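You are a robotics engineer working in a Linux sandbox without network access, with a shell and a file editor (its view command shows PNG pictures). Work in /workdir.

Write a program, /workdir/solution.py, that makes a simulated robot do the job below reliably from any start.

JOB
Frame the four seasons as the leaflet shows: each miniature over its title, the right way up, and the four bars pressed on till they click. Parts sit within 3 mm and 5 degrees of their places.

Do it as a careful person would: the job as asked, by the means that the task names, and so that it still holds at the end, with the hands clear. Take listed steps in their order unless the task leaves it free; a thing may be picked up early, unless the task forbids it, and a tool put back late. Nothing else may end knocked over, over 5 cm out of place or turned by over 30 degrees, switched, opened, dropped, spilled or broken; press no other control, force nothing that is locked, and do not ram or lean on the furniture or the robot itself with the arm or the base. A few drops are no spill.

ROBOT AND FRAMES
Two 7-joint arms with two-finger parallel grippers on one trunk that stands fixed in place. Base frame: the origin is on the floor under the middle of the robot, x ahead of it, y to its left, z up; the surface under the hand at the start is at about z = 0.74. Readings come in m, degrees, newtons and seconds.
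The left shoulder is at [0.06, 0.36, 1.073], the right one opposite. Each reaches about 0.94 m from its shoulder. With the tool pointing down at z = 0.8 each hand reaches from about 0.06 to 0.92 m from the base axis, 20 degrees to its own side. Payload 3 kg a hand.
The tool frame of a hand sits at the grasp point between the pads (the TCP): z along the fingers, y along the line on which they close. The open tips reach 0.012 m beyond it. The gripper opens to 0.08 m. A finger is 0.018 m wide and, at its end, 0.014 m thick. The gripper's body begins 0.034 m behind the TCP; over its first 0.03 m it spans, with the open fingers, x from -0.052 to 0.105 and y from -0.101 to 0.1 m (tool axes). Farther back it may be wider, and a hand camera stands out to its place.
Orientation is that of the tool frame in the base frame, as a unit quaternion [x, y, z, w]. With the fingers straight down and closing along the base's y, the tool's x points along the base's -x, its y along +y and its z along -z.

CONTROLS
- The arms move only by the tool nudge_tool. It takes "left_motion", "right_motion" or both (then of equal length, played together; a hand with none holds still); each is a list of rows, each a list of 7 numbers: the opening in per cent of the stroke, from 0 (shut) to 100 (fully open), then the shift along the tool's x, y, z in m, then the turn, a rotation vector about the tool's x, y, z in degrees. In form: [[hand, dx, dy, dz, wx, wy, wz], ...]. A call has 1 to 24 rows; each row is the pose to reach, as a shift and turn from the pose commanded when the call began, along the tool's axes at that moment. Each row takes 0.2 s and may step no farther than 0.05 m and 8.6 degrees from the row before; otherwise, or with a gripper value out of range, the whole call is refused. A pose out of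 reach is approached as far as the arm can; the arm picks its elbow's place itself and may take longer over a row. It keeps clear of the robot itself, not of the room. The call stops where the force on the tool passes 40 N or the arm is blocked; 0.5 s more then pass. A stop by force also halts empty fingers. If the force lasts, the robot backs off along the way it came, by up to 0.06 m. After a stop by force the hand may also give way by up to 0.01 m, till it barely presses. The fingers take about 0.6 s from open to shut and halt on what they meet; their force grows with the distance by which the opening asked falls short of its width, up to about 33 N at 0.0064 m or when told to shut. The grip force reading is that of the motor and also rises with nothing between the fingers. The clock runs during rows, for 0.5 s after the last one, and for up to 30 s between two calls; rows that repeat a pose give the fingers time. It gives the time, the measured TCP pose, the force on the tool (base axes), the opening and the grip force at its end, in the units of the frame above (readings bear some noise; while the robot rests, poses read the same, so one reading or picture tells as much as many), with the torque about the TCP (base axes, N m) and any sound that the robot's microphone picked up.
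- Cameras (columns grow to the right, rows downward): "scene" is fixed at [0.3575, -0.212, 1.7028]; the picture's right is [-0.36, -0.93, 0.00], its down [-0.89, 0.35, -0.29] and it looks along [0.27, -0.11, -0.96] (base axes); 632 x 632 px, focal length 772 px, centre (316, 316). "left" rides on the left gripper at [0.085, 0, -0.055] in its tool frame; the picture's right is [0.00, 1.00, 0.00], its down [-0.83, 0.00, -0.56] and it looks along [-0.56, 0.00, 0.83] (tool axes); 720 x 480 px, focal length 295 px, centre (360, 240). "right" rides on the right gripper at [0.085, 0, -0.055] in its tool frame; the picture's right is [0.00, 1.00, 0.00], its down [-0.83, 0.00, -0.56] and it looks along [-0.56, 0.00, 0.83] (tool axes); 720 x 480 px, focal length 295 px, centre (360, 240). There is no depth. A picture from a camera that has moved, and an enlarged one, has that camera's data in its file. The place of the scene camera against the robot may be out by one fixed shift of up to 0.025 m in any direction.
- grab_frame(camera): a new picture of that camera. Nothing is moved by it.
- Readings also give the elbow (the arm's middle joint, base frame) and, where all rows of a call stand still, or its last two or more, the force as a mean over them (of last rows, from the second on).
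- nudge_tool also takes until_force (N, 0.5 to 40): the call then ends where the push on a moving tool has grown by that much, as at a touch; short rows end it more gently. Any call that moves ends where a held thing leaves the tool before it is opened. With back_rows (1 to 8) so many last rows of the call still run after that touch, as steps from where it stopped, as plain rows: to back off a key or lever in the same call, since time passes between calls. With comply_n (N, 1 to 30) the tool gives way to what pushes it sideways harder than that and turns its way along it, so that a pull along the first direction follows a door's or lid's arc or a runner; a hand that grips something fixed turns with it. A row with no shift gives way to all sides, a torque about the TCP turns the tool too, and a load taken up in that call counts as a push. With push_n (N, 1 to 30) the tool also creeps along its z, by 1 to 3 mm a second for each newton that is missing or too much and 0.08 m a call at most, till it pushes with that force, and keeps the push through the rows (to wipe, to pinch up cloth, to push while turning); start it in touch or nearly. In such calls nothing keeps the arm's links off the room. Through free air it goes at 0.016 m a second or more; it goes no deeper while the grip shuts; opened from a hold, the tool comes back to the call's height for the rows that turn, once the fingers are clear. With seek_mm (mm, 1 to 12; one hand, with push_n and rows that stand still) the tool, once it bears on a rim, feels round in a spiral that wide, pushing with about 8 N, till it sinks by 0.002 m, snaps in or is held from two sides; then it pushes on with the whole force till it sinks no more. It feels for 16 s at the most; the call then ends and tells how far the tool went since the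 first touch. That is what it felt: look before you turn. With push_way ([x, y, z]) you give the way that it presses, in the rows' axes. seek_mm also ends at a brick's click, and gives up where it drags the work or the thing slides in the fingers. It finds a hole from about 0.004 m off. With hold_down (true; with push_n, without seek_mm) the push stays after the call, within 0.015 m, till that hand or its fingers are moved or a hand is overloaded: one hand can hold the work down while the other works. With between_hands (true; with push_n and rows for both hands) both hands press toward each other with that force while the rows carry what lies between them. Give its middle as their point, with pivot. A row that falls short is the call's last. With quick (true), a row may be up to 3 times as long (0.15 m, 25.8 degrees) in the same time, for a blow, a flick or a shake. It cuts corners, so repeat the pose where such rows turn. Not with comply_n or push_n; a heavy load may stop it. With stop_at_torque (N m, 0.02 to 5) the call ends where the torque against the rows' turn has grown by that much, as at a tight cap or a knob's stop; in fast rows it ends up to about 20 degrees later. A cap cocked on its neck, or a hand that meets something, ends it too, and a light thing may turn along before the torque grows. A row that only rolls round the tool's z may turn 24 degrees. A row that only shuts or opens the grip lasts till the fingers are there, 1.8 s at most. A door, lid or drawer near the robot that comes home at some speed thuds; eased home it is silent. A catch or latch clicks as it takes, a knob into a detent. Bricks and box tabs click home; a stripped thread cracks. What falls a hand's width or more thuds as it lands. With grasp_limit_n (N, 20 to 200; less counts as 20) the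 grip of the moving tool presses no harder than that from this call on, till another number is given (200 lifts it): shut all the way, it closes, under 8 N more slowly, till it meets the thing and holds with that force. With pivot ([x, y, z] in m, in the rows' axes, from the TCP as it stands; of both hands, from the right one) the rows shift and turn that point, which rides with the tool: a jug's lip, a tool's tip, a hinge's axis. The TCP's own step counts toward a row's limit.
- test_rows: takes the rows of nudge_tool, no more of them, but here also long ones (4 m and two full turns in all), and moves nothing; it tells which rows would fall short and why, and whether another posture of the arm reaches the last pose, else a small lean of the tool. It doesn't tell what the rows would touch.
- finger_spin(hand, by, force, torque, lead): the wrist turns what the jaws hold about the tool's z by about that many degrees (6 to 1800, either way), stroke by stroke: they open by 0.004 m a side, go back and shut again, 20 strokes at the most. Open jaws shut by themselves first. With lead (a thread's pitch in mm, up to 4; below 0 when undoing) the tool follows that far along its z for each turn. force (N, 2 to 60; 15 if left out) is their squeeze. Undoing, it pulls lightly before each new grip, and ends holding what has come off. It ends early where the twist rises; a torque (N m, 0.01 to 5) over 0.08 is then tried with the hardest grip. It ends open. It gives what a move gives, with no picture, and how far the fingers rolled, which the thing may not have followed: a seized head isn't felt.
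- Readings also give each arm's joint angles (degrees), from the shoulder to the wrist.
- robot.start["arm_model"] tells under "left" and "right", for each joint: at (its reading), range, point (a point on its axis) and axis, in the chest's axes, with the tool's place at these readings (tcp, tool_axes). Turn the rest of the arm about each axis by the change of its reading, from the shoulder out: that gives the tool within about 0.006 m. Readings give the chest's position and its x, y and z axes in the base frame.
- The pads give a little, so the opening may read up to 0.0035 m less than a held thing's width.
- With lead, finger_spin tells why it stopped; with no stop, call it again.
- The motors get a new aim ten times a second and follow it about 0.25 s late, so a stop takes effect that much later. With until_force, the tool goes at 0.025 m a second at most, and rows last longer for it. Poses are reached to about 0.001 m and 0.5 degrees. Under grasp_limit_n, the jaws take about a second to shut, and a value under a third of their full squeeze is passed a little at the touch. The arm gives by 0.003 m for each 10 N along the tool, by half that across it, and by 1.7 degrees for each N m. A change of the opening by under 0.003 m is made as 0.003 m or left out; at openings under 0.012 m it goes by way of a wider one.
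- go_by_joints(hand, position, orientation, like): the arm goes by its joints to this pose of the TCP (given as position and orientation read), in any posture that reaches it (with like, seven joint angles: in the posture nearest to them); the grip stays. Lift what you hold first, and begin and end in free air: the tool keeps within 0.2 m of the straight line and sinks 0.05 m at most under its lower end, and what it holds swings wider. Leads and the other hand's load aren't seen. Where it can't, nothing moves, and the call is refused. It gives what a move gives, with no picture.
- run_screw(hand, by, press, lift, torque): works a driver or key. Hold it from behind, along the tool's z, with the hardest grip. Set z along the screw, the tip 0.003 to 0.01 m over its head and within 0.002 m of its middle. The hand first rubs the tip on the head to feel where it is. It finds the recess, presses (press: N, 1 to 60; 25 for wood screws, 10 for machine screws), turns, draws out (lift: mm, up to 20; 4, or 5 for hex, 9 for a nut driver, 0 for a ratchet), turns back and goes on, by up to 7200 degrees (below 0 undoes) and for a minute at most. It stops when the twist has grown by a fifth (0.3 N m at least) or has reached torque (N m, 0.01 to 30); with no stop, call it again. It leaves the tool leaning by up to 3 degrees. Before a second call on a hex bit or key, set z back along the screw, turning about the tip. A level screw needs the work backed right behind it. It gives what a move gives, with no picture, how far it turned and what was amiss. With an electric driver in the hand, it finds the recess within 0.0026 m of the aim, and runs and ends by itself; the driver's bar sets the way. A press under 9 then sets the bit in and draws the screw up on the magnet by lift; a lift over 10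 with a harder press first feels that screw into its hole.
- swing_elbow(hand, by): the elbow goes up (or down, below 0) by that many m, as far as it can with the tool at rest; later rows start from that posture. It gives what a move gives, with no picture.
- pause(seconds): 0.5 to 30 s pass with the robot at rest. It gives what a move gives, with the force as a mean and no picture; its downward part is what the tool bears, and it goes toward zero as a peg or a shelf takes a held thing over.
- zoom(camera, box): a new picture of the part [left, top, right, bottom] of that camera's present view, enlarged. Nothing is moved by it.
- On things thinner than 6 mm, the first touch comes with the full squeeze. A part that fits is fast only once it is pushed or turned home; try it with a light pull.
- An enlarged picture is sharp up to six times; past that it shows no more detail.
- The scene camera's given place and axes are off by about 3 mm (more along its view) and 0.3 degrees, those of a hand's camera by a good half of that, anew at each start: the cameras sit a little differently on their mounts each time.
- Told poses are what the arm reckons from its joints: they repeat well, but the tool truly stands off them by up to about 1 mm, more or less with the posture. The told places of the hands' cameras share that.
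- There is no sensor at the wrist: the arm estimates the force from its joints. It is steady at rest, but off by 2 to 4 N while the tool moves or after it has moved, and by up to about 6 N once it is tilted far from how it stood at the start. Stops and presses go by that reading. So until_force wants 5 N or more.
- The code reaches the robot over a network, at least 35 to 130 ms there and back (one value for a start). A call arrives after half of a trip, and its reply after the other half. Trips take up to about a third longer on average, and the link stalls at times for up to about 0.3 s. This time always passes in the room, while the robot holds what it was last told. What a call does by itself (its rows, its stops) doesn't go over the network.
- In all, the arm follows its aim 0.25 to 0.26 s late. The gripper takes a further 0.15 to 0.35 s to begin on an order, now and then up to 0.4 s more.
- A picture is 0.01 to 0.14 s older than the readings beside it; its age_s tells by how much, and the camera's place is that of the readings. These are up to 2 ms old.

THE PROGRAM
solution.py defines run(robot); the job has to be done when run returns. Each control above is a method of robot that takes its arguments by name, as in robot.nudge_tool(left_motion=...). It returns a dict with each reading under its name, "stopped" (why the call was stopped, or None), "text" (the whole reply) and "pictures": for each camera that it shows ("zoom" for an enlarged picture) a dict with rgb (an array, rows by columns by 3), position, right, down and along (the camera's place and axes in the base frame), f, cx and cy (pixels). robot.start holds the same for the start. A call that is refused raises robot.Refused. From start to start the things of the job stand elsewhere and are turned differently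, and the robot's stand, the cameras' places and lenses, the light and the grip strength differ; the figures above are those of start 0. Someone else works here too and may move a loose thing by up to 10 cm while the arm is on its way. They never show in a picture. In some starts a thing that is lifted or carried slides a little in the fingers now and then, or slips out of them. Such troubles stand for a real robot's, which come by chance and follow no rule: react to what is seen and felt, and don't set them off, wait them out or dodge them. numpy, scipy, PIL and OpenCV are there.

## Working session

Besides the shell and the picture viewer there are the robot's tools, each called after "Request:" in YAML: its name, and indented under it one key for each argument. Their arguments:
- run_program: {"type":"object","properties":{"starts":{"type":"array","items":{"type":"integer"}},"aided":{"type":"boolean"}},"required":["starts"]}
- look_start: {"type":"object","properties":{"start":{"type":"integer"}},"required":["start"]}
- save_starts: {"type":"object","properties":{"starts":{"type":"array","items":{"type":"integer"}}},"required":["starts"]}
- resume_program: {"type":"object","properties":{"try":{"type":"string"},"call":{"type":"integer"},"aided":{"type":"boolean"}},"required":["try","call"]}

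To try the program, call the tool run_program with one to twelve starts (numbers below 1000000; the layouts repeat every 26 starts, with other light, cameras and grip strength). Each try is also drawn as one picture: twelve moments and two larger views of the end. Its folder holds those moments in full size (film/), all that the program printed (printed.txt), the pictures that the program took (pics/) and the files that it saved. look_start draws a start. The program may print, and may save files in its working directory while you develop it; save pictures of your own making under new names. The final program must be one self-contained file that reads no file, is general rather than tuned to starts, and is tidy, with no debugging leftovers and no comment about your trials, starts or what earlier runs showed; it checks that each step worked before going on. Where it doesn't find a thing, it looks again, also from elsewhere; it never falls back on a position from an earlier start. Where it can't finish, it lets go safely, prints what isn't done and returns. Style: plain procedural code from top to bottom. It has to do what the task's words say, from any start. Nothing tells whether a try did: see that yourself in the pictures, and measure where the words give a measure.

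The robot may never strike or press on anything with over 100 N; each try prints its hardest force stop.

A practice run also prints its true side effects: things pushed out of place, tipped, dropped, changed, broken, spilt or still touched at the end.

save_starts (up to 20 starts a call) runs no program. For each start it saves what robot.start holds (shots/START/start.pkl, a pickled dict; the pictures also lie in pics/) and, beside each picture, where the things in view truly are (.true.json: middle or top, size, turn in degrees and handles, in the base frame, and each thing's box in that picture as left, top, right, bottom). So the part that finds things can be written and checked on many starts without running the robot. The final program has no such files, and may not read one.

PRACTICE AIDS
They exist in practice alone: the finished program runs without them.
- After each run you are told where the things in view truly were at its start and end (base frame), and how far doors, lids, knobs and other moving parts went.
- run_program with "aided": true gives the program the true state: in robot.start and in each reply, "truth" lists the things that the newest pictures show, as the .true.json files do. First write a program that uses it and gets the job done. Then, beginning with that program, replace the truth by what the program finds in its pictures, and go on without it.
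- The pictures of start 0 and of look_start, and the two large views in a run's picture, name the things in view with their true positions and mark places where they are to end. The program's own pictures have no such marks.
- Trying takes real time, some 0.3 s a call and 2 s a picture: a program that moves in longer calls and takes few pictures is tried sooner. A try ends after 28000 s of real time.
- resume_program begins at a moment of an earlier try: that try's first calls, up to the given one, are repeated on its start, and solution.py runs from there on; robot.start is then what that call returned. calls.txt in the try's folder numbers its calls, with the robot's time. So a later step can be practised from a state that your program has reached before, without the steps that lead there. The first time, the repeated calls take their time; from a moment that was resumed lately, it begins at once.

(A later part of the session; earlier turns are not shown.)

Request:
run_program:
  starts: [26,27,30,34,36,38,43,50,51,40]

```text
start 26: the program ran to its end; ended at 3177 s after 1857 calls; force stops 0; side effects: none; picture: runs/036_start26/film.png
truly, at the start (base frame, m): frame backboard middle [0.601, -0.242, 0.752], turned -93.0 degrees; autumn miniature middle [0.44, -0.436, 0.748], turned 82.0 degrees; winter miniature middle [0.607, -0.427, 0.748], turned -68.0 degrees; spring miniature middle [0.698, -0.424, 0.748], turned -92.0 degrees; summer miniature middle [0.743, -0.513, 0.748], turned 24.0 degrees; long frame bar middle [0.761, -0.265, 0.752], turned -89.0 degrees; short frame bar middle [0.635, -0.079, 0.752], turned 95.0 degrees; long frame bar middle [0.8, -0.236, 0.752], turned -92.0 degrees; short frame bar middle [0.572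, 0.001, 0.752], turned -99.0 degrees; rinsing grid middle [0.565, 0.062, 0.767], turned 90.0 degrees; yellow rinsing cup middle [0.565, 0.145, 0.762], turned 90.0 degrees; rinsing grid middle [0.653, 0.062, 0.767], turned 90.0 degrees; blue rinsing cup middle [0.653, 0.145, 0.762], turned 90.0 degrees; rinsing grid middle [0.741, 0.062, 0.767], turned 90.0 degrees; red rinsing cup middle [0.741, 0.145, 0.762], turned 90.0 degrees; brush washer base middle [0.625, 0.3, 0.758], turned -90.0 degrees
truly, at the end (base frame, m): frame backboard middle [0.601, -0.242, 0.752], turned -93.0 degrees; autumn miniature middle [0.44, -0.436, 0.748], turned 82.0 degrees; winter miniature middle [0.607, -0.427, 0.748], turned -68.0 degrees; spring miniature middle [0.698, -0.424, 0.748], turned -92.0 degrees; summer miniature middle [0.5, -0.063, 0.748], turned -93.0 degrees; long frame bar middle [0.761, -0.265, 0.752], turned -89.0 degrees; short frame bar middle [0.635, -0.079, 0.752], turned 95.0 degrees; long frame bar middle [0.8, -0.236, 0.752], turned -92.0 degrees; short frame bar middle [0.572, 0.001, 0.752], turned -99.0 degrees; rinsing grid middle [0.565, 0.062, 0.767], turned 90.0 degrees; rinsing grid middle [0.653, 0.062, 0.767], turned 90.0 degrees; yellow rinsing cup middle [0.565, 0.145, 0.762], turned 90.0 degrees; blue rinsing cup middle [0.653, 0.145, 0.762], turned 90.0 degrees; rinsing grid middle [0.741, 0.062, 0.767], turned 90.0 degrees; red rinsing cup middle [0.741, 0.145, 0.762], turned 90.0 degrees; brush washer base middle [0.625, 0.3, 0.758], turned -90.0 degrees
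Looking again: the summer would not go into its seat.
Looking again: the summer would not go into its seat.
Looking again: the summer would not go into its seat.
Looking again: the summer would not go into its seat.
Looking again: the summer would not go into its seat.
Looking again: the summer would not go into its seat.
Looking again: the summer would not go into its seat.
Not done: summer, spring, winter, autumn, long bar, long bar, short bar, short bar.
END filled [] elbow [0.107, 45.1, 59.0] cpu 419

start 27: the program ran to its end; ended at 3011 s after 1733 calls; force stops 0; side effects: none; picture: runs/036_start27/film.png
truly, at the start (base frame, m): frame backboard middle [0.58, -0.24, 0.752], turned -96.0 degrees; autumn miniature middle [0.476, -0.516, 0.748], turned 118.0 degrees; winter miniature middle [0.615, -0.471, 0.748], turned -45.0 degrees; spring miniature middle [0.714, -0.449, 0.748], turned -85.0 degrees; summer miniature middle [0.767, -0.361, 0.748], turned 95.0 degrees; long frame bar middle [0.735, -0.176, 0.752], turned 94.0 degrees; short frame bar middle [0.579, -0.084, 0.752], turned -94.0 degrees; long frame bar middle [0.789, -0.16, 0.752], turned 97.0 degrees; short frame bar middle [0.611, -0.001, 0.752], turned -89.0 degrees; rinsing grid middle [0.565, 0.062, 0.767], turned 90.0 degrees; yellow rinsing cup middle [0.565, 0.145, 0.762], turned 90.0 degrees; rinsing grid middle [0.653, 0.062, 0.767], turned 90.0 degrees; blue rinsing cup middle [0.653, 0.145, 0.762], turned 90.0 degrees; rinsing grid middle [0.741, 0.062, 0.767], turned 90.0 degrees; red rinsing cup middle [0.741, 0.145, 0.762], turned 90.0 degrees; brush washer base middle [0.625, 0.3, 0.758], turned -90.0 degrees
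truly, at the end (base frame, m): frame backboard middle [0.579, -0.241, 0.752], turned -96.0 degrees; autumn miniature middle [0.476, -0.516, 0.748], turned 118.0 degrees; winter miniature middle [0.615, -0.471, 0.748], turned -45.0 degrees; spring miniature middle [0.714, -0.449, 0.748], turned -85.0 degrees; summer miniature middle [0.525, -0.421, 0.748], turned -141.0 degrees; long frame bar middle [0.735, -0.176, 0.752], turned 94.0 degrees; short frame bar middle [0.579, -0.084, 0.752], turned -94.0 degrees; long frame bar middle [0.789, -0.16, 0.752], turned 97.0 degrees; short frame bar middle [0.611, -0.001, 0.752], turned -89.0 degrees; red ringed brush middle [0.62, 0.433, 0.761], turned -90.0 degrees; yellow ringed brush middle [0.62, 0.464, 0.761], turned -90.0 degrees; brush washer base middle [0.625, 0.3, 0.758], turned -90.0 degrees; yellow rinsing cup middle [0.565, 0.145, 0.762], turned 90.0 degrees; frame leaflet middle [0.933, -0.276, 0.873], turned -89.0 degrees; brush rest middle [0.62, 0.51, 0.751], turned -90.0 degrees
Looking again: the summer would not go into its seat.
Looking again: the summer would not go into its seat.
Looking again: the summer would not go into its seat.
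Looking again: the summer would not go into its seat.
Looking again: the summer would not go into its seat.
Looking again: the summer would not go into its seat.
Looking again: the summer would not go into its seat.
Not done: summer, spring, winter, autumn, long bar, long bar, short bar, short bar.
END filled [] elbow [0.06, 53.5, 57.0] cpu 414

start 30: the program ran to its end; ended at 2771 s after 1557 calls; force stops 0; side effects: none; picture: runs/036_start30/film.png
truly, at the start (base frame, m): frame backboard middle [0.539, -0.22, 0.752], turned 30.0 degrees; autumn miniature middle [0.567, -0.431, 0.748], turned -172.0 degrees; winter miniature middle [0.662, -0.477, 0.748], turned 37.0 degrees; spring miniature middle [0.753, -0.401, 0.748], turned -98.0 degrees; summer miniature middle [0.837, -0.421, 0.748], turned 100.0 degrees; long frame bar middle [0.782, -0.207, 0.752], turned -79.0 degrees; short frame bar middle [0.713, -0.049, 0.752], turned -94.0 degrees; long frame bar middle [0.849, -0.214, 0.752], turned -90.0 degrees; short frame bar middle [0.739, 0.026, 0.752], turned -68.0 degrees; rinsing grid middle [0.615, 0.112, 0.767], turned 90.0 degrees; yellow rinsing cup middle [0.615, 0.195, 0.762], turned 90.0 degrees; rinsing grid middle [0.703, 0.112, 0.767], turned 90.0 degrees
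truly, at the end (base frame, m): frame backboard middle [0.539, -0.221, 0.752], turned 30.0 degrees; autumn miniature middle [0.567, -0.431, 0.748], turned -172.0 degrees; winter miniature middle [0.662, -0.477, 0.748], turned 37.0 degrees; spring miniature middle [0.753, -0.401, 0.748], turned -98.0 degrees; summer miniature middle [0.475, -0.073, 0.748], turned 30.0 degrees; long frame bar middle [0.782, -0.207, 0.752], turned -79.0 degrees; short frame bar middle [0.713, -0.049, 0.752], turned -94.0 degrees; long frame bar middle [0.849, -0.214, 0.752], turned -90.0 degrees; short frame bar middle [0.739, 0.026, 0.752], turned -68.0 degrees; rinsing grid middle [0.615, 0.112, 0.767], turned 90.0 degrees; rinsing grid middle [0.703, 0.112, 0.767], turned 90.0 degrees; yellow rinsing cup middle [0.615, 0.195, 0.762], turned 90.0 degrees; blue rinsing cup middle [0.703, 0.195, 0.762], turned 90.0 degrees; rinsing grid middle [0.791, 0.112, 0.767], turned 90.0 degrees; red rinsing cup middle [0.791, 0.195, 0.762], turned 90.0 degrees; brush washer base middle [0.675, 0.35, 0.758], turned -90.0 degrees
Looking again: the summer would not go into its seat.
Looking again: the summer would not go into its seat.
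Looking again: the summer would not go into its seat.
Looking again: the summer would not go into its seat.
Looking again: the summer would not go into its seat.
Looking again: the summer would not go into its seat.
Looking again: the summer would not go into its seat.
Not done: summer, spring, winter, autumn, long bar, long bar, short bar, short bar.
END filled [] elbow [0.049, 58.5, 21.0] cpu 409

start 34: the program ran to its end; ended at 3429 s after 1913 calls; force stops 0; side effects: none; picture: runs/036_start34/film.png
truly, at the start (base frame, m): frame backboard middle [0.602, -0.305, 0.752], turned -88.0 degrees; autumn miniature middle [0.424, -0.451, 0.748], turned -37.0 degrees; winter miniature middle [0.604, -0.491, 0.748], turned 14.0 degrees; spring miniature middle [0.687, -0.507, 0.748], turned -86.0 degrees; summer miniature middle [0.786, -0.533, 0.748], turned 113.0 degrees; long frame bar middle [0.735, -0.25, 0.752], turned -87.0 degrees; short frame bar middle [0.603, -0.158, 0.752], turned 85.0 degrees; long frame bar middle [0.792, -0.301, 0.752], turned -82.0 degrees; short frame bar middle [0.646, -0.062, 0.752], turned -73.0 degrees; rinsing grid middle [0.565, 0.012, 0.767], turned 90.0 degrees; yellow rinsing cup middle [0.565, 0.095, 0.762], turned 90.0 degrees; rinsing grid middle [0.653, 0.012, 0.767], turned 90.0 degrees; blue rinsing cup middle [0.653, 0.095, 0.762], turned 90.0 degrees; rinsing grid middle [0.741, 0.012, 0.767], turned 90.0 degrees; red rinsing cup middle [0.741, 0.095, 0.762], turned 90.0 degrees; brush washer base middle [0.625, 0.25, 0.758], turned -90.0 degrees
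truly, at the end (base frame, m): frame backboard middle [0.603, -0.305, 0.752], turned -87.0 degrees; autumn miniature middle [0.424, -0.451, 0.748], turned -37.0 degrees; winter miniature middle [0.604, -0.491, 0.748], turned 14.0 degrees; spring miniature middle [0.687, -0.507, 0.748], turned -86.0 degrees; summer miniature middle [0.473, -0.083, 0.748], turned -132.0 degrees; long frame bar middle [0.735, -0.25, 0.752], turned -87.0 degrees; short frame bar middle [0.603, -0.158, 0.752], turned 85.0 degrees; long frame bar middle [0.792, -0.301, 0.752], turned -82.0 degrees; short frame bar middle [0.646, -0.062, 0.752], turned -73.0 degrees; rinsing grid middle [0.565, 0.012, 0.767], turned 90.0 degrees; yellow rinsing cup middle [0.565, 0.095, 0.762], turned 90.0 degrees; rinsing grid middle [0.653, 0.012, 0.767], turned 90.0 degrees; blue rinsing cup middle [0.653, 0.095, 0.762], turned 90.0 degrees; rinsing grid middle [0.741, 0.012, 0.767], turned 90.0 degrees; red rinsing cup middle [0.741, 0.095, 0.762], turned 90.0 degrees; brush washer base middle [0.625, 0.25, 0.758], turned -90.0 degrees
Looking again: the summer would not go into its seat.
Looking again: the summer would not go into its seat.
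Looking again: the summer would not go into its seat.
Looking again: the summer would not go into its seat.
Looking again: the summer would not go into its seat.
Looking again: the summer would not go into its seat.
Looking again: the summer would not go into its seat.
Not done: summer, spring, winter, autumn, long bar, long bar, short bar, short bar.
END filled [] elbow [0.086, 70.1, 52.0] cpu 423

start 36: the program ran to its end; ended at 3007 s after 1662 calls; force stops 0; side effects: none; picture: runs/036_start36/film.png
truly, at the start (base frame, m): frame backboard middle [0.665, -0.2, 0.752], turned -90.0 degrees; autumn miniature middle [0.451, -0.276, 0.748], turned -178.0 degrees; winter miniature middle [0.65, -0.384, 0.748], turned -157.0 degrees; spring miniature middle [0.756, -0.413, 0.748], turned -110.0 degrees; summer miniature middle [0.836, -0.372, 0.748], turned 94.0 degrees; long frame bar middle [0.794, -0.202, 0.752], turned -92.0 degrees; short frame bar middle [0.679, -0.038, 0.752], turned -87.0 degrees; long frame bar middle [0.836, -0.137, 0.752], turned -90.0 degrees; short frame bar middle [0.536, 0.051, 0.752], turned 88.0 degrees; rinsing grid middle [0.615, 0.112, 0.767], turned 90.0 degrees; yellow rinsing cup middle [0.615, 0.195, 0.762], turned 90.0 degrees; rinsing grid middle [0.703, 0.112, 0.767], turned 90.0 degrees; blue rinsing cup middle [0.703, 0.195, 0.762], turned 90.0 degrees; rinsing grid middle [0.791, 0.112, 0.767], turned 90.0 degrees; red rinsing cup middle [0.791, 0.195, 0.762], turned 90.0 degrees; brush washer base middle [0.675, 0.35, 0.758], turned -90.0 degrees
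truly, at the end (base frame, m): frame backboard middle [0.662, -0.2, 0.752], turned -91.0 degrees; autumn miniature middle [0.451, -0.276, 0.748], turned -178.0 degrees; winter miniature middle [0.65, -0.384, 0.748], turned -157.0 degrees; spring miniature middle [0.756, -0.413, 0.748], turned -110.0 degrees; summer miniature middle [0.489, -0.164, 0.748], turned -92.0 degrees; long frame bar middle [0.794, -0.202, 0.752], turned -92.0 degrees; short frame bar middle [0.679, -0.038, 0.752], turned -87.0 degrees; long frame bar middle [0.836, -0.137, 0.752], turned -90.0 degrees; short frame bar middle [0.536, 0.051, 0.752], turned 88.0 degrees; rinsing grid middle [0.615, 0.112, 0.767], turned 90.0 degrees; rinsing grid middle [0.703, 0.112, 0.767], turned 90.0 degrees; yellow rinsing cup middle [0.615, 0.195, 0.762], turned 90.0 degrees; rinsing grid middle [0.791, 0.112, 0.767], turned 90.0 degrees; blue rinsing cup middle [0.703, 0.195, 0.762], turned 90.0 degrees; brush washer base middle [0.675, 0.35, 0.758], turned -90.0 degrees; red ringed brush middle [0.67, 0.483, 0.761], turned -90.0 degrees
Looking again: a move was stopped: stopped in row 6 (right hand): the held thing left the tool; the commanded pose is now the measured one.
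Looking again: the summer would not go into its seat.
Looking again: a move was stopped: stopped in row 4 (right hand): the held thing left the tool; the commanded pose is now the measured one.
Looking again: the summer would not go into its seat.
Looking again: the summer would not go into its seat.
Looking again: the summer would not go into its seat.
Looking again: a move was stopped: stopped in row 3 (right hand): the held thing left the tool; the commanded pose is now the measured one.
Not done: summer, spring, winter, autumn, long bar, long bar, short bar, short bar.
END filled [] elbow [0.069, 50.2, 47.0] cpu 430

start 38: the program ran to its end; ended at 2818 s after 1494 calls; force stops 0; side effects: none; picture: runs/036_start38/film.png
truly, at the start (base frame, m): frame backboard middle [0.59, -0.176, 0.752], turned -5.0 degrees; autumn miniature middle [0.464, -0.393, 0.748], turned 149.0 degrees; winter miniature middle [0.583, -0.377, 0.748], turned -64.0 degrees; spring miniature middle [0.681, -0.382, 0.748], turned -65.0 degrees; summer miniature middle [0.771, -0.388, 0.748], turned 82.0 degrees; long frame bar middle [0.763, -0.164, 0.752], turned -89.0 degrees; short frame bar middle [0.562, -0.019, 0.752], turned -77.0 degrees; long frame bar middle [0.803, -0.21, 0.752], turned -90.0 degrees; short frame bar middle [0.65, 0.048, 0.752], turned 81.0 degrees; rinsing grid middle [0.653, 0.112, 0.767], turned 90.0 degrees; blue rinsing cup middle [0.653, 0.195, 0.762], turned 90.0 degrees; rinsing grid middle [0.741, 0.112, 0.767], turned 90.0 degrees; red rinsing cup middle [0.741, 0.195, 0.762], turned 90.0 degrees; rinsing grid middle [0.565, 0.112, 0.767], turned 90.0 degrees; yellow rinsing cup middle [0.565, 0.195, 0.762], turned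 90.0 degrees; black thumb nut middle [0.77, 0.265, 0.748], turned 90.0 degrees
truly, at the end (base frame, m): frame backboard middle [0.59, -0.177, 0.752], turned -5.0 degrees; autumn miniature middle [0.464, -0.393, 0.748], turned 149.0 degrees; winter miniature middle [0.583, -0.377, 0.748], turned -64.0 degrees; spring miniature middle [0.681, -0.382, 0.748], turned -65.0 degrees; summer miniature middle [0.424, -0.074, 0.748], turned -6.0 degrees; long frame bar middle [0.763, -0.164, 0.752], turned -89.0 degrees; short frame bar middle [0.562, -0.019, 0.752], turned -77.0 degrees; long frame bar middle [0.803, -0.21, 0.752], turned -90.0 degrees; short frame bar middle [0.65, 0.048, 0.752], turned 81.0 degrees; rinsing grid middle [0.565, 0.112, 0.767], turned 90.0 degrees; rinsing grid middle [0.653, 0.112, 0.767], turned 90.0 degrees; yellow rinsing cup middle [0.565, 0.195, 0.762], turned 90.0 degrees; blue rinsing cup middle [0.653, 0.195, 0.762], turned 90.0 degrees; rinsing grid middle [0.741, 0.112, 0.767], turned 90.0 degrees; brush washer base middle [0.625, 0.35, 0.758], turned -90.0 degrees; red ringed brush middle [0.62, 0.483, 0.761], turned -90.0 degrees
Looking again: the summer would not go into its seat.
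Looking again: the summer would not go into its seat.
Looking again: the summer would not go into its seat.
Looking again: the summer would not go into its seat.
Looking again: the summer would not go into its seat.
Looking again: the summer would not go into its seat.
Looking again: the summer would not go into its seat.
Not done: summer, spring, winter, autumn, long bar, long bar, short bar, short bar.
END filled [] elbow [0.076, 42.2, 4.0] cpu 407

start 43: the program ran to its end; ended at 3012 s after 1595 calls; force stops 0; side effects: none; picture: runs/036_start43/film.png
truly, at the start (base frame, m): frame backboard middle [0.555, -0.202, 0.752], turned -6.0 degrees; autumn miniature middle [0.539, -0.426, 0.748], turned -127.0 degrees; winter miniature middle [0.636, -0.392, 0.748], turned 89.0 degrees; spring miniature middle [0.745, -0.48, 0.748], turned -99.0 degrees; summer miniature middle [0.734, -0.385, 0.748], turned -35.0 degrees; long frame bar middle [0.759, -0.181, 0.752], turned -99.0 degrees; short frame bar middle [0.595, -0.038, 0.752], turned -85.0 degrees; long frame bar middle [0.828, -0.187, 0.752], turned -88.0 degrees; short frame bar middle [0.617, 0.024, 0.752], turned -76.0 degrees; rinsing grid middle [0.615, 0.112, 0.767], turned 90.0 degrees; yellow rinsing cup middle [0.615, 0.195, 0.762], turned 90.0 degrees; rinsing grid middle [0.703, 0.112, 0.767], turned 90.0 degrees; blue rinsing cup middle [0.703, 0.195, 0.762], turned 90.0 degrees; rinsing grid middle [0.791, 0.112, 0.767], turned 90.0 degrees; red rinsing cup middle [0.791, 0.195, 0.762], turned 90.0 degrees
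truly, at the end (base frame, m): frame backboard middle [0.555, -0.202, 0.752], turned -6.0 degrees; autumn miniature middle [0.539, -0.426, 0.748], turned -127.0 degrees; winter miniature middle [0.636, -0.392, 0.748], turned 89.0 degrees; spring miniature middle [0.745, -0.48, 0.748], turned -99.0 degrees; summer miniature middle [0.726, -0.342, 0.748], turned -6.0 degrees; long frame bar middle [0.759, -0.181, 0.752], turned -99.0 degrees; short frame bar middle [0.595, -0.038, 0.752], turned -85.0 degrees; long frame bar middle [0.828, -0.187, 0.752], turned -88.0 degrees; short frame bar middle [0.617, 0.024, 0.752], turned -76.0 degrees; frame leaflet middle [0.979, -0.254, 0.873], turned -91.0 degrees; yellow rinsing cup middle [0.615, 0.195, 0.762], turned 90.0 degrees; brush washer base middle [0.675, 0.35, 0.758], turned -90.0 degrees; red ringed brush middle [0.67, 0.483, 0.761], turned -90.0 degrees; yellow ringed brush middle [0.67, 0.514, 0.761], turned -90.0 degrees
Looking again: the summer would not go into its seat.
Looking again: the summer would not go into its seat.
Looking again: the summer would not go into its seat.
Looking again: the summer would not go into its seat.
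Looking again: the summer would not go into its seat.
Looking again: the summer would not go into its seat.
Looking again: the summer would not go into its seat.
Not done: summer, spring, winter, autumn, long bar, long bar, short bar, short bar.
END filled [] elbow [0.065, 54.2, 15.0] cpu 413

start 50: the program ran to its end; ended at 2707 s after 1450 calls; force stops 0; side effects: none; picture: runs/036_start50/film.png
truly, at the start (base frame, m): frame backboard middle [0.657, -0.195, 0.752], turned -88.0 degrees; autumn miniature middle [0.461, -0.253, 0.748], turned -22.0 degrees; winter miniature middle [0.655, -0.39, 0.748], turned 131.0 degrees; spring miniature middle [0.753, -0.372, 0.748], turned -79.0 degrees; summer miniature middle [0.766, -0.472, 0.748], turned -66.0 degrees; long frame bar middle [0.806, -0.2, 0.752], turned -93.0 degrees; short frame bar middle [0.56, -0.039, 0.752], turned -100.0 degrees; long frame bar middle [0.852, -0.193, 0.752], turned -89.0 degrees; short frame bar middle [0.719, 0.028, 0.752], turned -94.0 degrees; rinsing grid middle [0.615, 0.112, 0.767], turned 90.0 degrees; yellow rinsing cup middle [0.615, 0.195, 0.762], turned 90.0 degrees
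truly, at the end (base frame, m): frame backboard middle [0.658, -0.195, 0.752], turned -88.0 degrees; autumn miniature middle [0.461, -0.253, 0.748], turned -22.0 degrees; winter miniature middle [0.655, -0.39, 0.748], turned 131.0 degrees; spring miniature middle [0.753, -0.372, 0.748], turned -79.0 degrees; summer miniature middle [0.552, -0.374, 0.748], turned -88.0 degrees; long frame bar middle [0.806, -0.2, 0.752], turned -93.0 degrees; short frame bar middle [0.56, -0.039, 0.752], turned -100.0 degrees; long frame bar middle [0.852, -0.193, 0.752], turned -89.0 degrees; short frame bar middle [0.719, 0.028, 0.752], turned -94.0 degrees; yellow rinsing cup middle [0.615, 0.195, 0.762], turned 90.0 degrees; brush washer base middle [0.675, 0.35, 0.758], turned -90.0 degrees; red ringed brush middle [0.67, 0.483, 0.761], turned -90.0 degrees; yellow ringed brush middle [0.67, 0.514, 0.761], turned -90.0 degrees
Looking again: the summer would not go into its seat.
Looking again: a move was stopped: stopped in row 6 (right hand): the held thing left the tool; the commanded pose is now the measured one.
Looking again: the summer would not go into its seat.
Looking again: a move was stopped: stopped in row 5 (right hand): the held thing left the tool; the commanded pose is now the measured one.
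Looking again: the summer would not go into its seat.
Looking again: a move was stopped: stopped in row 5 (right hand): the held thing left the tool; the commanded pose is now the measured one.
Looking again: the summer would not go into its seat.
Not done: summer, spring, winter, autumn, long bar, long bar, short bar, short bar.
END filled [] elbow [0.061, 52.0, 18.0] cpu 417

start 51: the program ran to its end; ended at 2873 s after 1475 calls; force stops 0; side effects: none; picture: runs/036_start51/film.png
truly, at the start (base frame, m): frame backboard middle [0.617, -0.206, 0.752], turned -94.0 degrees; autumn miniature middle [0.38, -0.417, 0.748], turned 83.0 degrees; winter miniature middle [0.634, -0.389, 0.748], turned 77.0 degrees; spring miniature middle [0.626, -0.475, 0.748], turned 176.0 degrees; summer miniature middle [0.758, -0.381, 0.748], turned 104.0 degrees; long frame bar middle [0.753, -0.195, 0.752], turned -92.0 degrees; short frame bar middle [0.609, -0.029, 0.752], turned -91.0 degrees; long frame bar middle [0.803, -0.21, 0.752], turned -90.0 degrees; short frame bar middle [0.675, 0.012, 0.752], turned -94.0 degrees; rinsing grid middle [0.565, 0.112, 0.767], turned 90.0 degrees; yellow rinsing cup middle [0.565, 0.195, 0.762], turned 90.0 degrees; rinsing grid middle [0.653, 0.112, 0.767], turned 90.0 degrees; blue rinsing cup middle [0.653, 0.195, 0.762], turned 90.0 degrees
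truly, at the end (base frame, m): frame backboard middle [0.617, -0.205, 0.752], turned -94.0 degrees; winter miniature middle [0.634, -0.389, 0.748], turned 77.0 degrees; spring miniature middle [0.626, -0.475, 0.748], turned 176.0 degrees; summer miniature middle [0.722, -0.401, 0.748], turned -94.0 degrees; long frame bar middle [0.753, -0.195, 0.752], turned -92.0 degrees; short frame bar middle [0.609, -0.029, 0.752], turned -91.0 degrees; long frame bar middle [0.803, -0.21, 0.752], turned -90.0 degrees; short frame bar middle [0.675, 0.012, 0.752], turned -94.0 degrees; frame leaflet middle [0.934, -0.23, 0.873], turned -90.0 degrees; yellow rinsing cup middle [0.565, 0.195, 0.762], turned 90.0 degrees; brush washer base middle [0.625, 0.35, 0.758], turned -90.0 degrees; red ringed brush middle [0.62, 0.483, 0.761], turned -90.0 degrees; yellow ringed brush middle [0.62, 0.514, 0.761], turned -90.0 degrees; blue rinsing cup middle [0.653, 0.195, 0.762], turned 90.0 degrees; rinsing grid middle [0.565, 0.112, 0.767], turned 90.0 degrees
Looking again: the summer would not go into its seat.
Looking again: the summer would not go into its seat.
Looking again: the summer would not go into its seat.
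Looking again: the summer would not go into its seat.
Looking again: the summer would not go into its seat.
Looking again: the summer would not go into its seat.
Looking again: the summer would not go into its seat.
Not done: summer, spring, winter, autumn, long bar, long bar, short bar, short bar.
END filled [] elbow [0.059, 55.8, 4.0] cpu 410

start 40: the program ran to its end; ended at 3356 s after 2015 calls; force stops 0; side effects: none; picture: runs/036_start40/film.png
truly, at the start (base frame, m): frame backboard middle [0.621, -0.228, 0.752], turned -173.0 degrees; autumn miniature middle [0.67, -0.466, 0.748], turned 64.0 degrees; winter miniature middle [0.795, -0.474, 0.748], turned 10.0 degrees; spring miniature middle [0.799, -0.372, 0.748], turned -105.0 degrees; summer miniature middle [0.905, -0.451, 0.748], turned 65.0 degrees; long frame bar middle [0.817, -0.198, 0.752], turned -86.0 degrees; short frame bar middle [0.639, -0.055, 0.752], turned -118.0 degrees; long frame bar middle [0.88, -0.239, 0.752], turned -84.0 degrees; short frame bar middle [0.703, 0.027, 0.752], turned -94.0 degrees; rinsing grid middle [0.665, 0.112, 0.767], turned 90.0 degrees; yellow rinsing cup middle [0.665, 0.195, 0.762], turned 90.0 degrees; rinsing grid middle [0.753, 0.112, 0.767], turned 90.0 degrees; blue rinsing cup middle [0.753, 0.195, 0.762], turned 90.0 degrees
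truly, at the end (base frame, m): frame backboard middle [0.622, -0.228, 0.752], turned -173.0 degrees; autumn miniature middle [0.67, -0.466, 0.748], turned 64.0 degrees; winter miniature middle [0.795, -0.474, 0.748], turned 10.0 degrees; spring miniature middle [0.799, -0.372, 0.748], turned -105.0 degrees; summer miniature middle [0.571, -0.404, 0.748], turned -173.0 degrees; long frame bar middle [0.817, -0.198, 0.752], turned -86.0 degrees; short frame bar middle [0.639, -0.055, 0.752], turned -118.0 degrees; long frame bar middle [0.88, -0.237, 0.752], turned -84.0 degrees; short frame bar middle [0.703, 0.027, 0.752], turned -94.0 degrees; yellow rinsing cup middle [0.665, 0.195, 0.762], turned 90.0 degrees
Looking again: the summer would not go into its seat.
Looking again: the summer would not go into its seat.
Looking again: the summer would not go into its seat.
Looking again: the summer would not go into its seat.
Looking again: the summer would not go into its seat.
Looking again: the summer would not go into its seat.
Looking again: the summer would not go into its seat.
Not done: summer, spring, winter, autumn, long bar, long bar, short bar, short bar.
END filled [] elbow [0.033, 65.3, 71.0] cpu 426
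```

```bash
cd /workdir/dev; wc -l src/*.py; cat src/p1.py
```

```text
  156 src/dbg.py
  187 src/p1.py
  444 src/p2.py
  569 src/p3.py
  480 src/p4.py
 1836 total
"""Frames the four seasons with the right hand and its camera.

The parts are found in an overview picture and measured close up by fitting their edges.
A part that the upright hand cannot take is first moved to a free spot with a leaning grip.
A bar that has fallen onto its side is rolled upright with the help of the left hand.
Poses are 4 x 4 matrices; a part's origin is the middle of its underside. Units: m, degrees, N.
"""
import contextlib
import functools
import itertools
from types import SimpleNamespace as Record

import cv2
import numpy as np
from scipy.spatial import cKDTree
from scipy.spatial.transform import Rotation

# ---------------------------------------------------------------- the kit

SEASONS = ("summer", "spring", "winter", "autumn")
SIZE = {season: np.array([0.068, 0.048, 0.016]) for season in SEASONS}
SIZE["long bar"] = np.array([0.224, 0.018, 0.024])
SIZE["short bar"] = np.array([0.157, 0.018, 0.024])
BOARD = np.array([0.224, 0.194, 0.014])
MAT = np.array([0.1868, 0.1568, 0.019])
WINDOW = np.array([0.0693, 0.0493])
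PEGS = [(i * x, j * y) for x, y in ((0.070, 0.088), (0.103, 0.048)) for i in (-1, 1) for j in (-1, 1)]
PEG_TOP = 0.024
CHAMFER, BEVEL = 0.002, 0.0003
STRIPE_WIDTH, STRIPE_INSET = 0.004, 0.001
LEAFLET_LEAN, LEAFLET_LIP = 30.0, 0.005

# A bar that lies on its side counts as a kind of its own until it is rolled upright.
UPRIGHT = {"fallen long bar": "long bar", "fallen short bar": "short bar"}
SIZE.update({fallen: SIZE[kind][[0, 2, 1]] for fallen, kind in UPRIGHT.items()})

# Kind and place on the board (x, y, turn), in the order of the leaflet's steps.
SEATS = (("summer", 0.043, 0.039, 0), ("spring", -0.043, 0.039, 0),
         ("winter", 0.043, -0.033, 0), ("autumn", -0.043, -0.033, 0),
         ("long bar", 0, 0.088, 0), ("long bar", 0, -0.088, 0),
         ("short bar", -0.103, 0, 90), ("short bar", 0.103, 0, 90))

# A short bar has little play between the long ones: one end dips in first and is slid up to its
# neighbour, then the other follows. Steps of height, slide toward that end, and dip.
END_FIRST = ((0.030, -0.0015, 3), (0.024, -0.0015, 3), (0.024, 0.0014, 3), (0.020, 0.0008, 0))

# Colours of sky, ground, crown and bush; then those of the other surfaces.
PAINT = {"spring": ((132, 125, 132), (103, 120, 63), (145, 100, 110), (125, 94, 103)),
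         "summer": ((100, 130, 142), (62, 90, 33), (64, 100, 55), (45, 76, 62)),
         "autumn": ((92, 95, 120), (131, 96, 43), (140, 84, 38), (85, 42, 54)),
         "winter": ((74, 92, 122), (150, 150, 150), (72, 89, 118), (70, 86, 114))}
TRUNK_RGB, TABLE_RGB, WOOD_RGB = (160, 155, 140), (58, 68, 78), (125, 98, 62)
MAT_RGB, TITLE_RGB = (155, 148, 130), (110, 105, 92)

# ---------------------------------------------------------------- the robot

SHOULDER = np.array([0.06, -0.36, 1.073])
UPPER_ARM, FOREARM, FOREARM_KINK = 0.3266, 0.3928, 12.1
REACH = (0.27, 0.708)
LEAST_BEND, EASY_BEND = -15, 10
ELBOW_SIZE = (0.111, 0.055)
YAW_RANGE = (-95, 195)
LENS = np.array([[0, -0.82679, -0.56251, 0.085], [1, 0, 0, 0], [0, -0.56251, 0.82679, -0.055], [0, 0, 0, 1]])
CLEAR_SIGHT = np.array([-0.375, 0, 0.927])
STROKE = 0.08
TIP = 0.012
APPROACH = 0.04
DOWN = np.diag([-1.0, 1.0, -1.0, 1.0])
HAND_BOXES = (((-0.022, -0.102, -0.110), (0.022, 0.102, -0.040)),   # body
              ((-0.022, -0.096, -0.040), (0.022, 0.096, -0.034)),   # its rounded front
              ((-0.055, -0.020, -0.085), (0.030, 0.020, -0.043)),   # box at its back
              ((0.078, -0.016, -0.084), (0.112, 0.016, -0.048)),    # camera
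              ((-0.048, -0.048, -0.290), (0.048, 0.048, -0.110)))   # wrist

# ---------------------------------------------------------------- the work place

TABLE_HEIGHT = 0.74
AREA = (0.24, 1.02, -0.70, 0.20)
CLUTTER_HEIGHT = 0.056
LEFT_REST = (0.40, 0.35, 1.08, 0, 0, 0)
HANDOVER = (0.48, -0.18, 0.91, 90)
OVERVIEWS = ((0.62, -0.24, 1.24, 0, 15, 0), (0.52, -0.20, 1.24, 0, 15, 0),
             (0.66, -0.30, 1.20, 0, 8, 0), (0.62, -0.12, 1.22, 20, 12, 0))
OVERVIEW_BOX = (105, 0, 615, 340)
TURNING_SPOTS = ((0.54, -0.22), (0.64, -0.26))
CALIBRATION_VIEWS = ((-75, 15), (0, 15), (0, -15), (80, 20), (100, -10), (175, 20))


class Trouble(Exception):
    """A step did not go as planned; the table has to be looked at anew."""


# ---------------------------------------------------------------- poses and boxes

def shift(x=0.0, y=0.0, z=0.0):
    pose = np.eye(4)
    pose[:3, 3] = x, y, z
    return pose


def twist(vector):
    """The pose with the given shift (first three) and rotation vector in degrees (last three)."""
    pose = shift(*vector[:3])
    pose[:3, :3] = Rotation.from_rotvec(vector[3:], degrees=True).as_matrix()
    return pose


def untwist(pose):
    return np.r_[pose[:3, 3], Rotation.from_matrix(pose[:3, :3]).as_rotvec(degrees=True)]


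def turn(x=0.0, y=0.0, z=0.0):
    return twist([0, 0, 0, x, y, z])


def lying(x, y, z, yaw):
    return twist([x, y, z, 0, 0, yaw])


def between(first, second):
    """The second pose as seen from the first."""
    return np.linalg.inv(first) @ second


def placed(pose, points):
    return np.asarray(points) @ pose[:3, :3].T + pose[:3, 3]


def local(pose, points):
    return (np.asarray(points) - pose[:3, 3]) @ pose[:3, :3]


def yaw_of(pose):
    return np.degrees(np.arctan2(pose[1, 0], pose[0, 0]))


def unit(vector):
    return vector / np.linalg.norm(vector)


def angle_between(first, second):
    return np.degrees(np.arccos(np.clip(unit(first) @ unit(second), -1, 1)))


def wrapped(angle, low=-180.0):
    return (angle - low) % 360 + low


def block(pose, size):
    """The box (pose, low corner, high corner) of a thing that stands on its origin."""
    return pose, np.array(size) * (-0.5, -0.5, 0), np.array(size) * (0.5, 0.5, 1)


def corners(box):
    return placed(box[0], list(itertools.product(*zip(box[1], box[2]))))


def hand_boxes(pose, opening):
    """Pads, fingers and the rest of the hand as boxes."""
    boxes = []
    for side in (-1, 1):
        for half, near, far, back, front in ((0.009, 0, 0.014, -0.005, TIP),
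                                             (0.011, 0.006, 0.021, -0.015, -0.005),
                                             (0.012, 0.010, 0.027, -0.034, -0.015)):
            low, high = sorted(side * (opening / 2 + np.array([near, far])))
            boxes.append(((-half, low, back), (half, high, front)))
    return [(pose, np.array(low), np.array(high)) for low, high in boxes + list(HAND_BOXES)]


def hidden(eye, points, boxes, margin=0.0):
    """Tells for each point whether one of the boxes lies between it and the eye."""
    blocked = np.zeros(len(points), bool)
    for pose, low, high in boxes:
        start = local(pose, eye)
        ray = local(pose, points) - start + 1e-9
        one, other = (low - margin - start) / ray, (high + margin - start) / ray
        enter, leave = np.minimum(one, other).max(1), np.maximum(one, other).min(1)
        blocked |= (enter < leave) & (enter > 0) & (enter < 1)
    return blocked


def gap_to(box, points):
    """How far the points lie outside the box (below 0: inside)."""
    inside = local(box[0], points)
    return np.maximum(box[1] - inside, inside - box[2]).max(-1)
```

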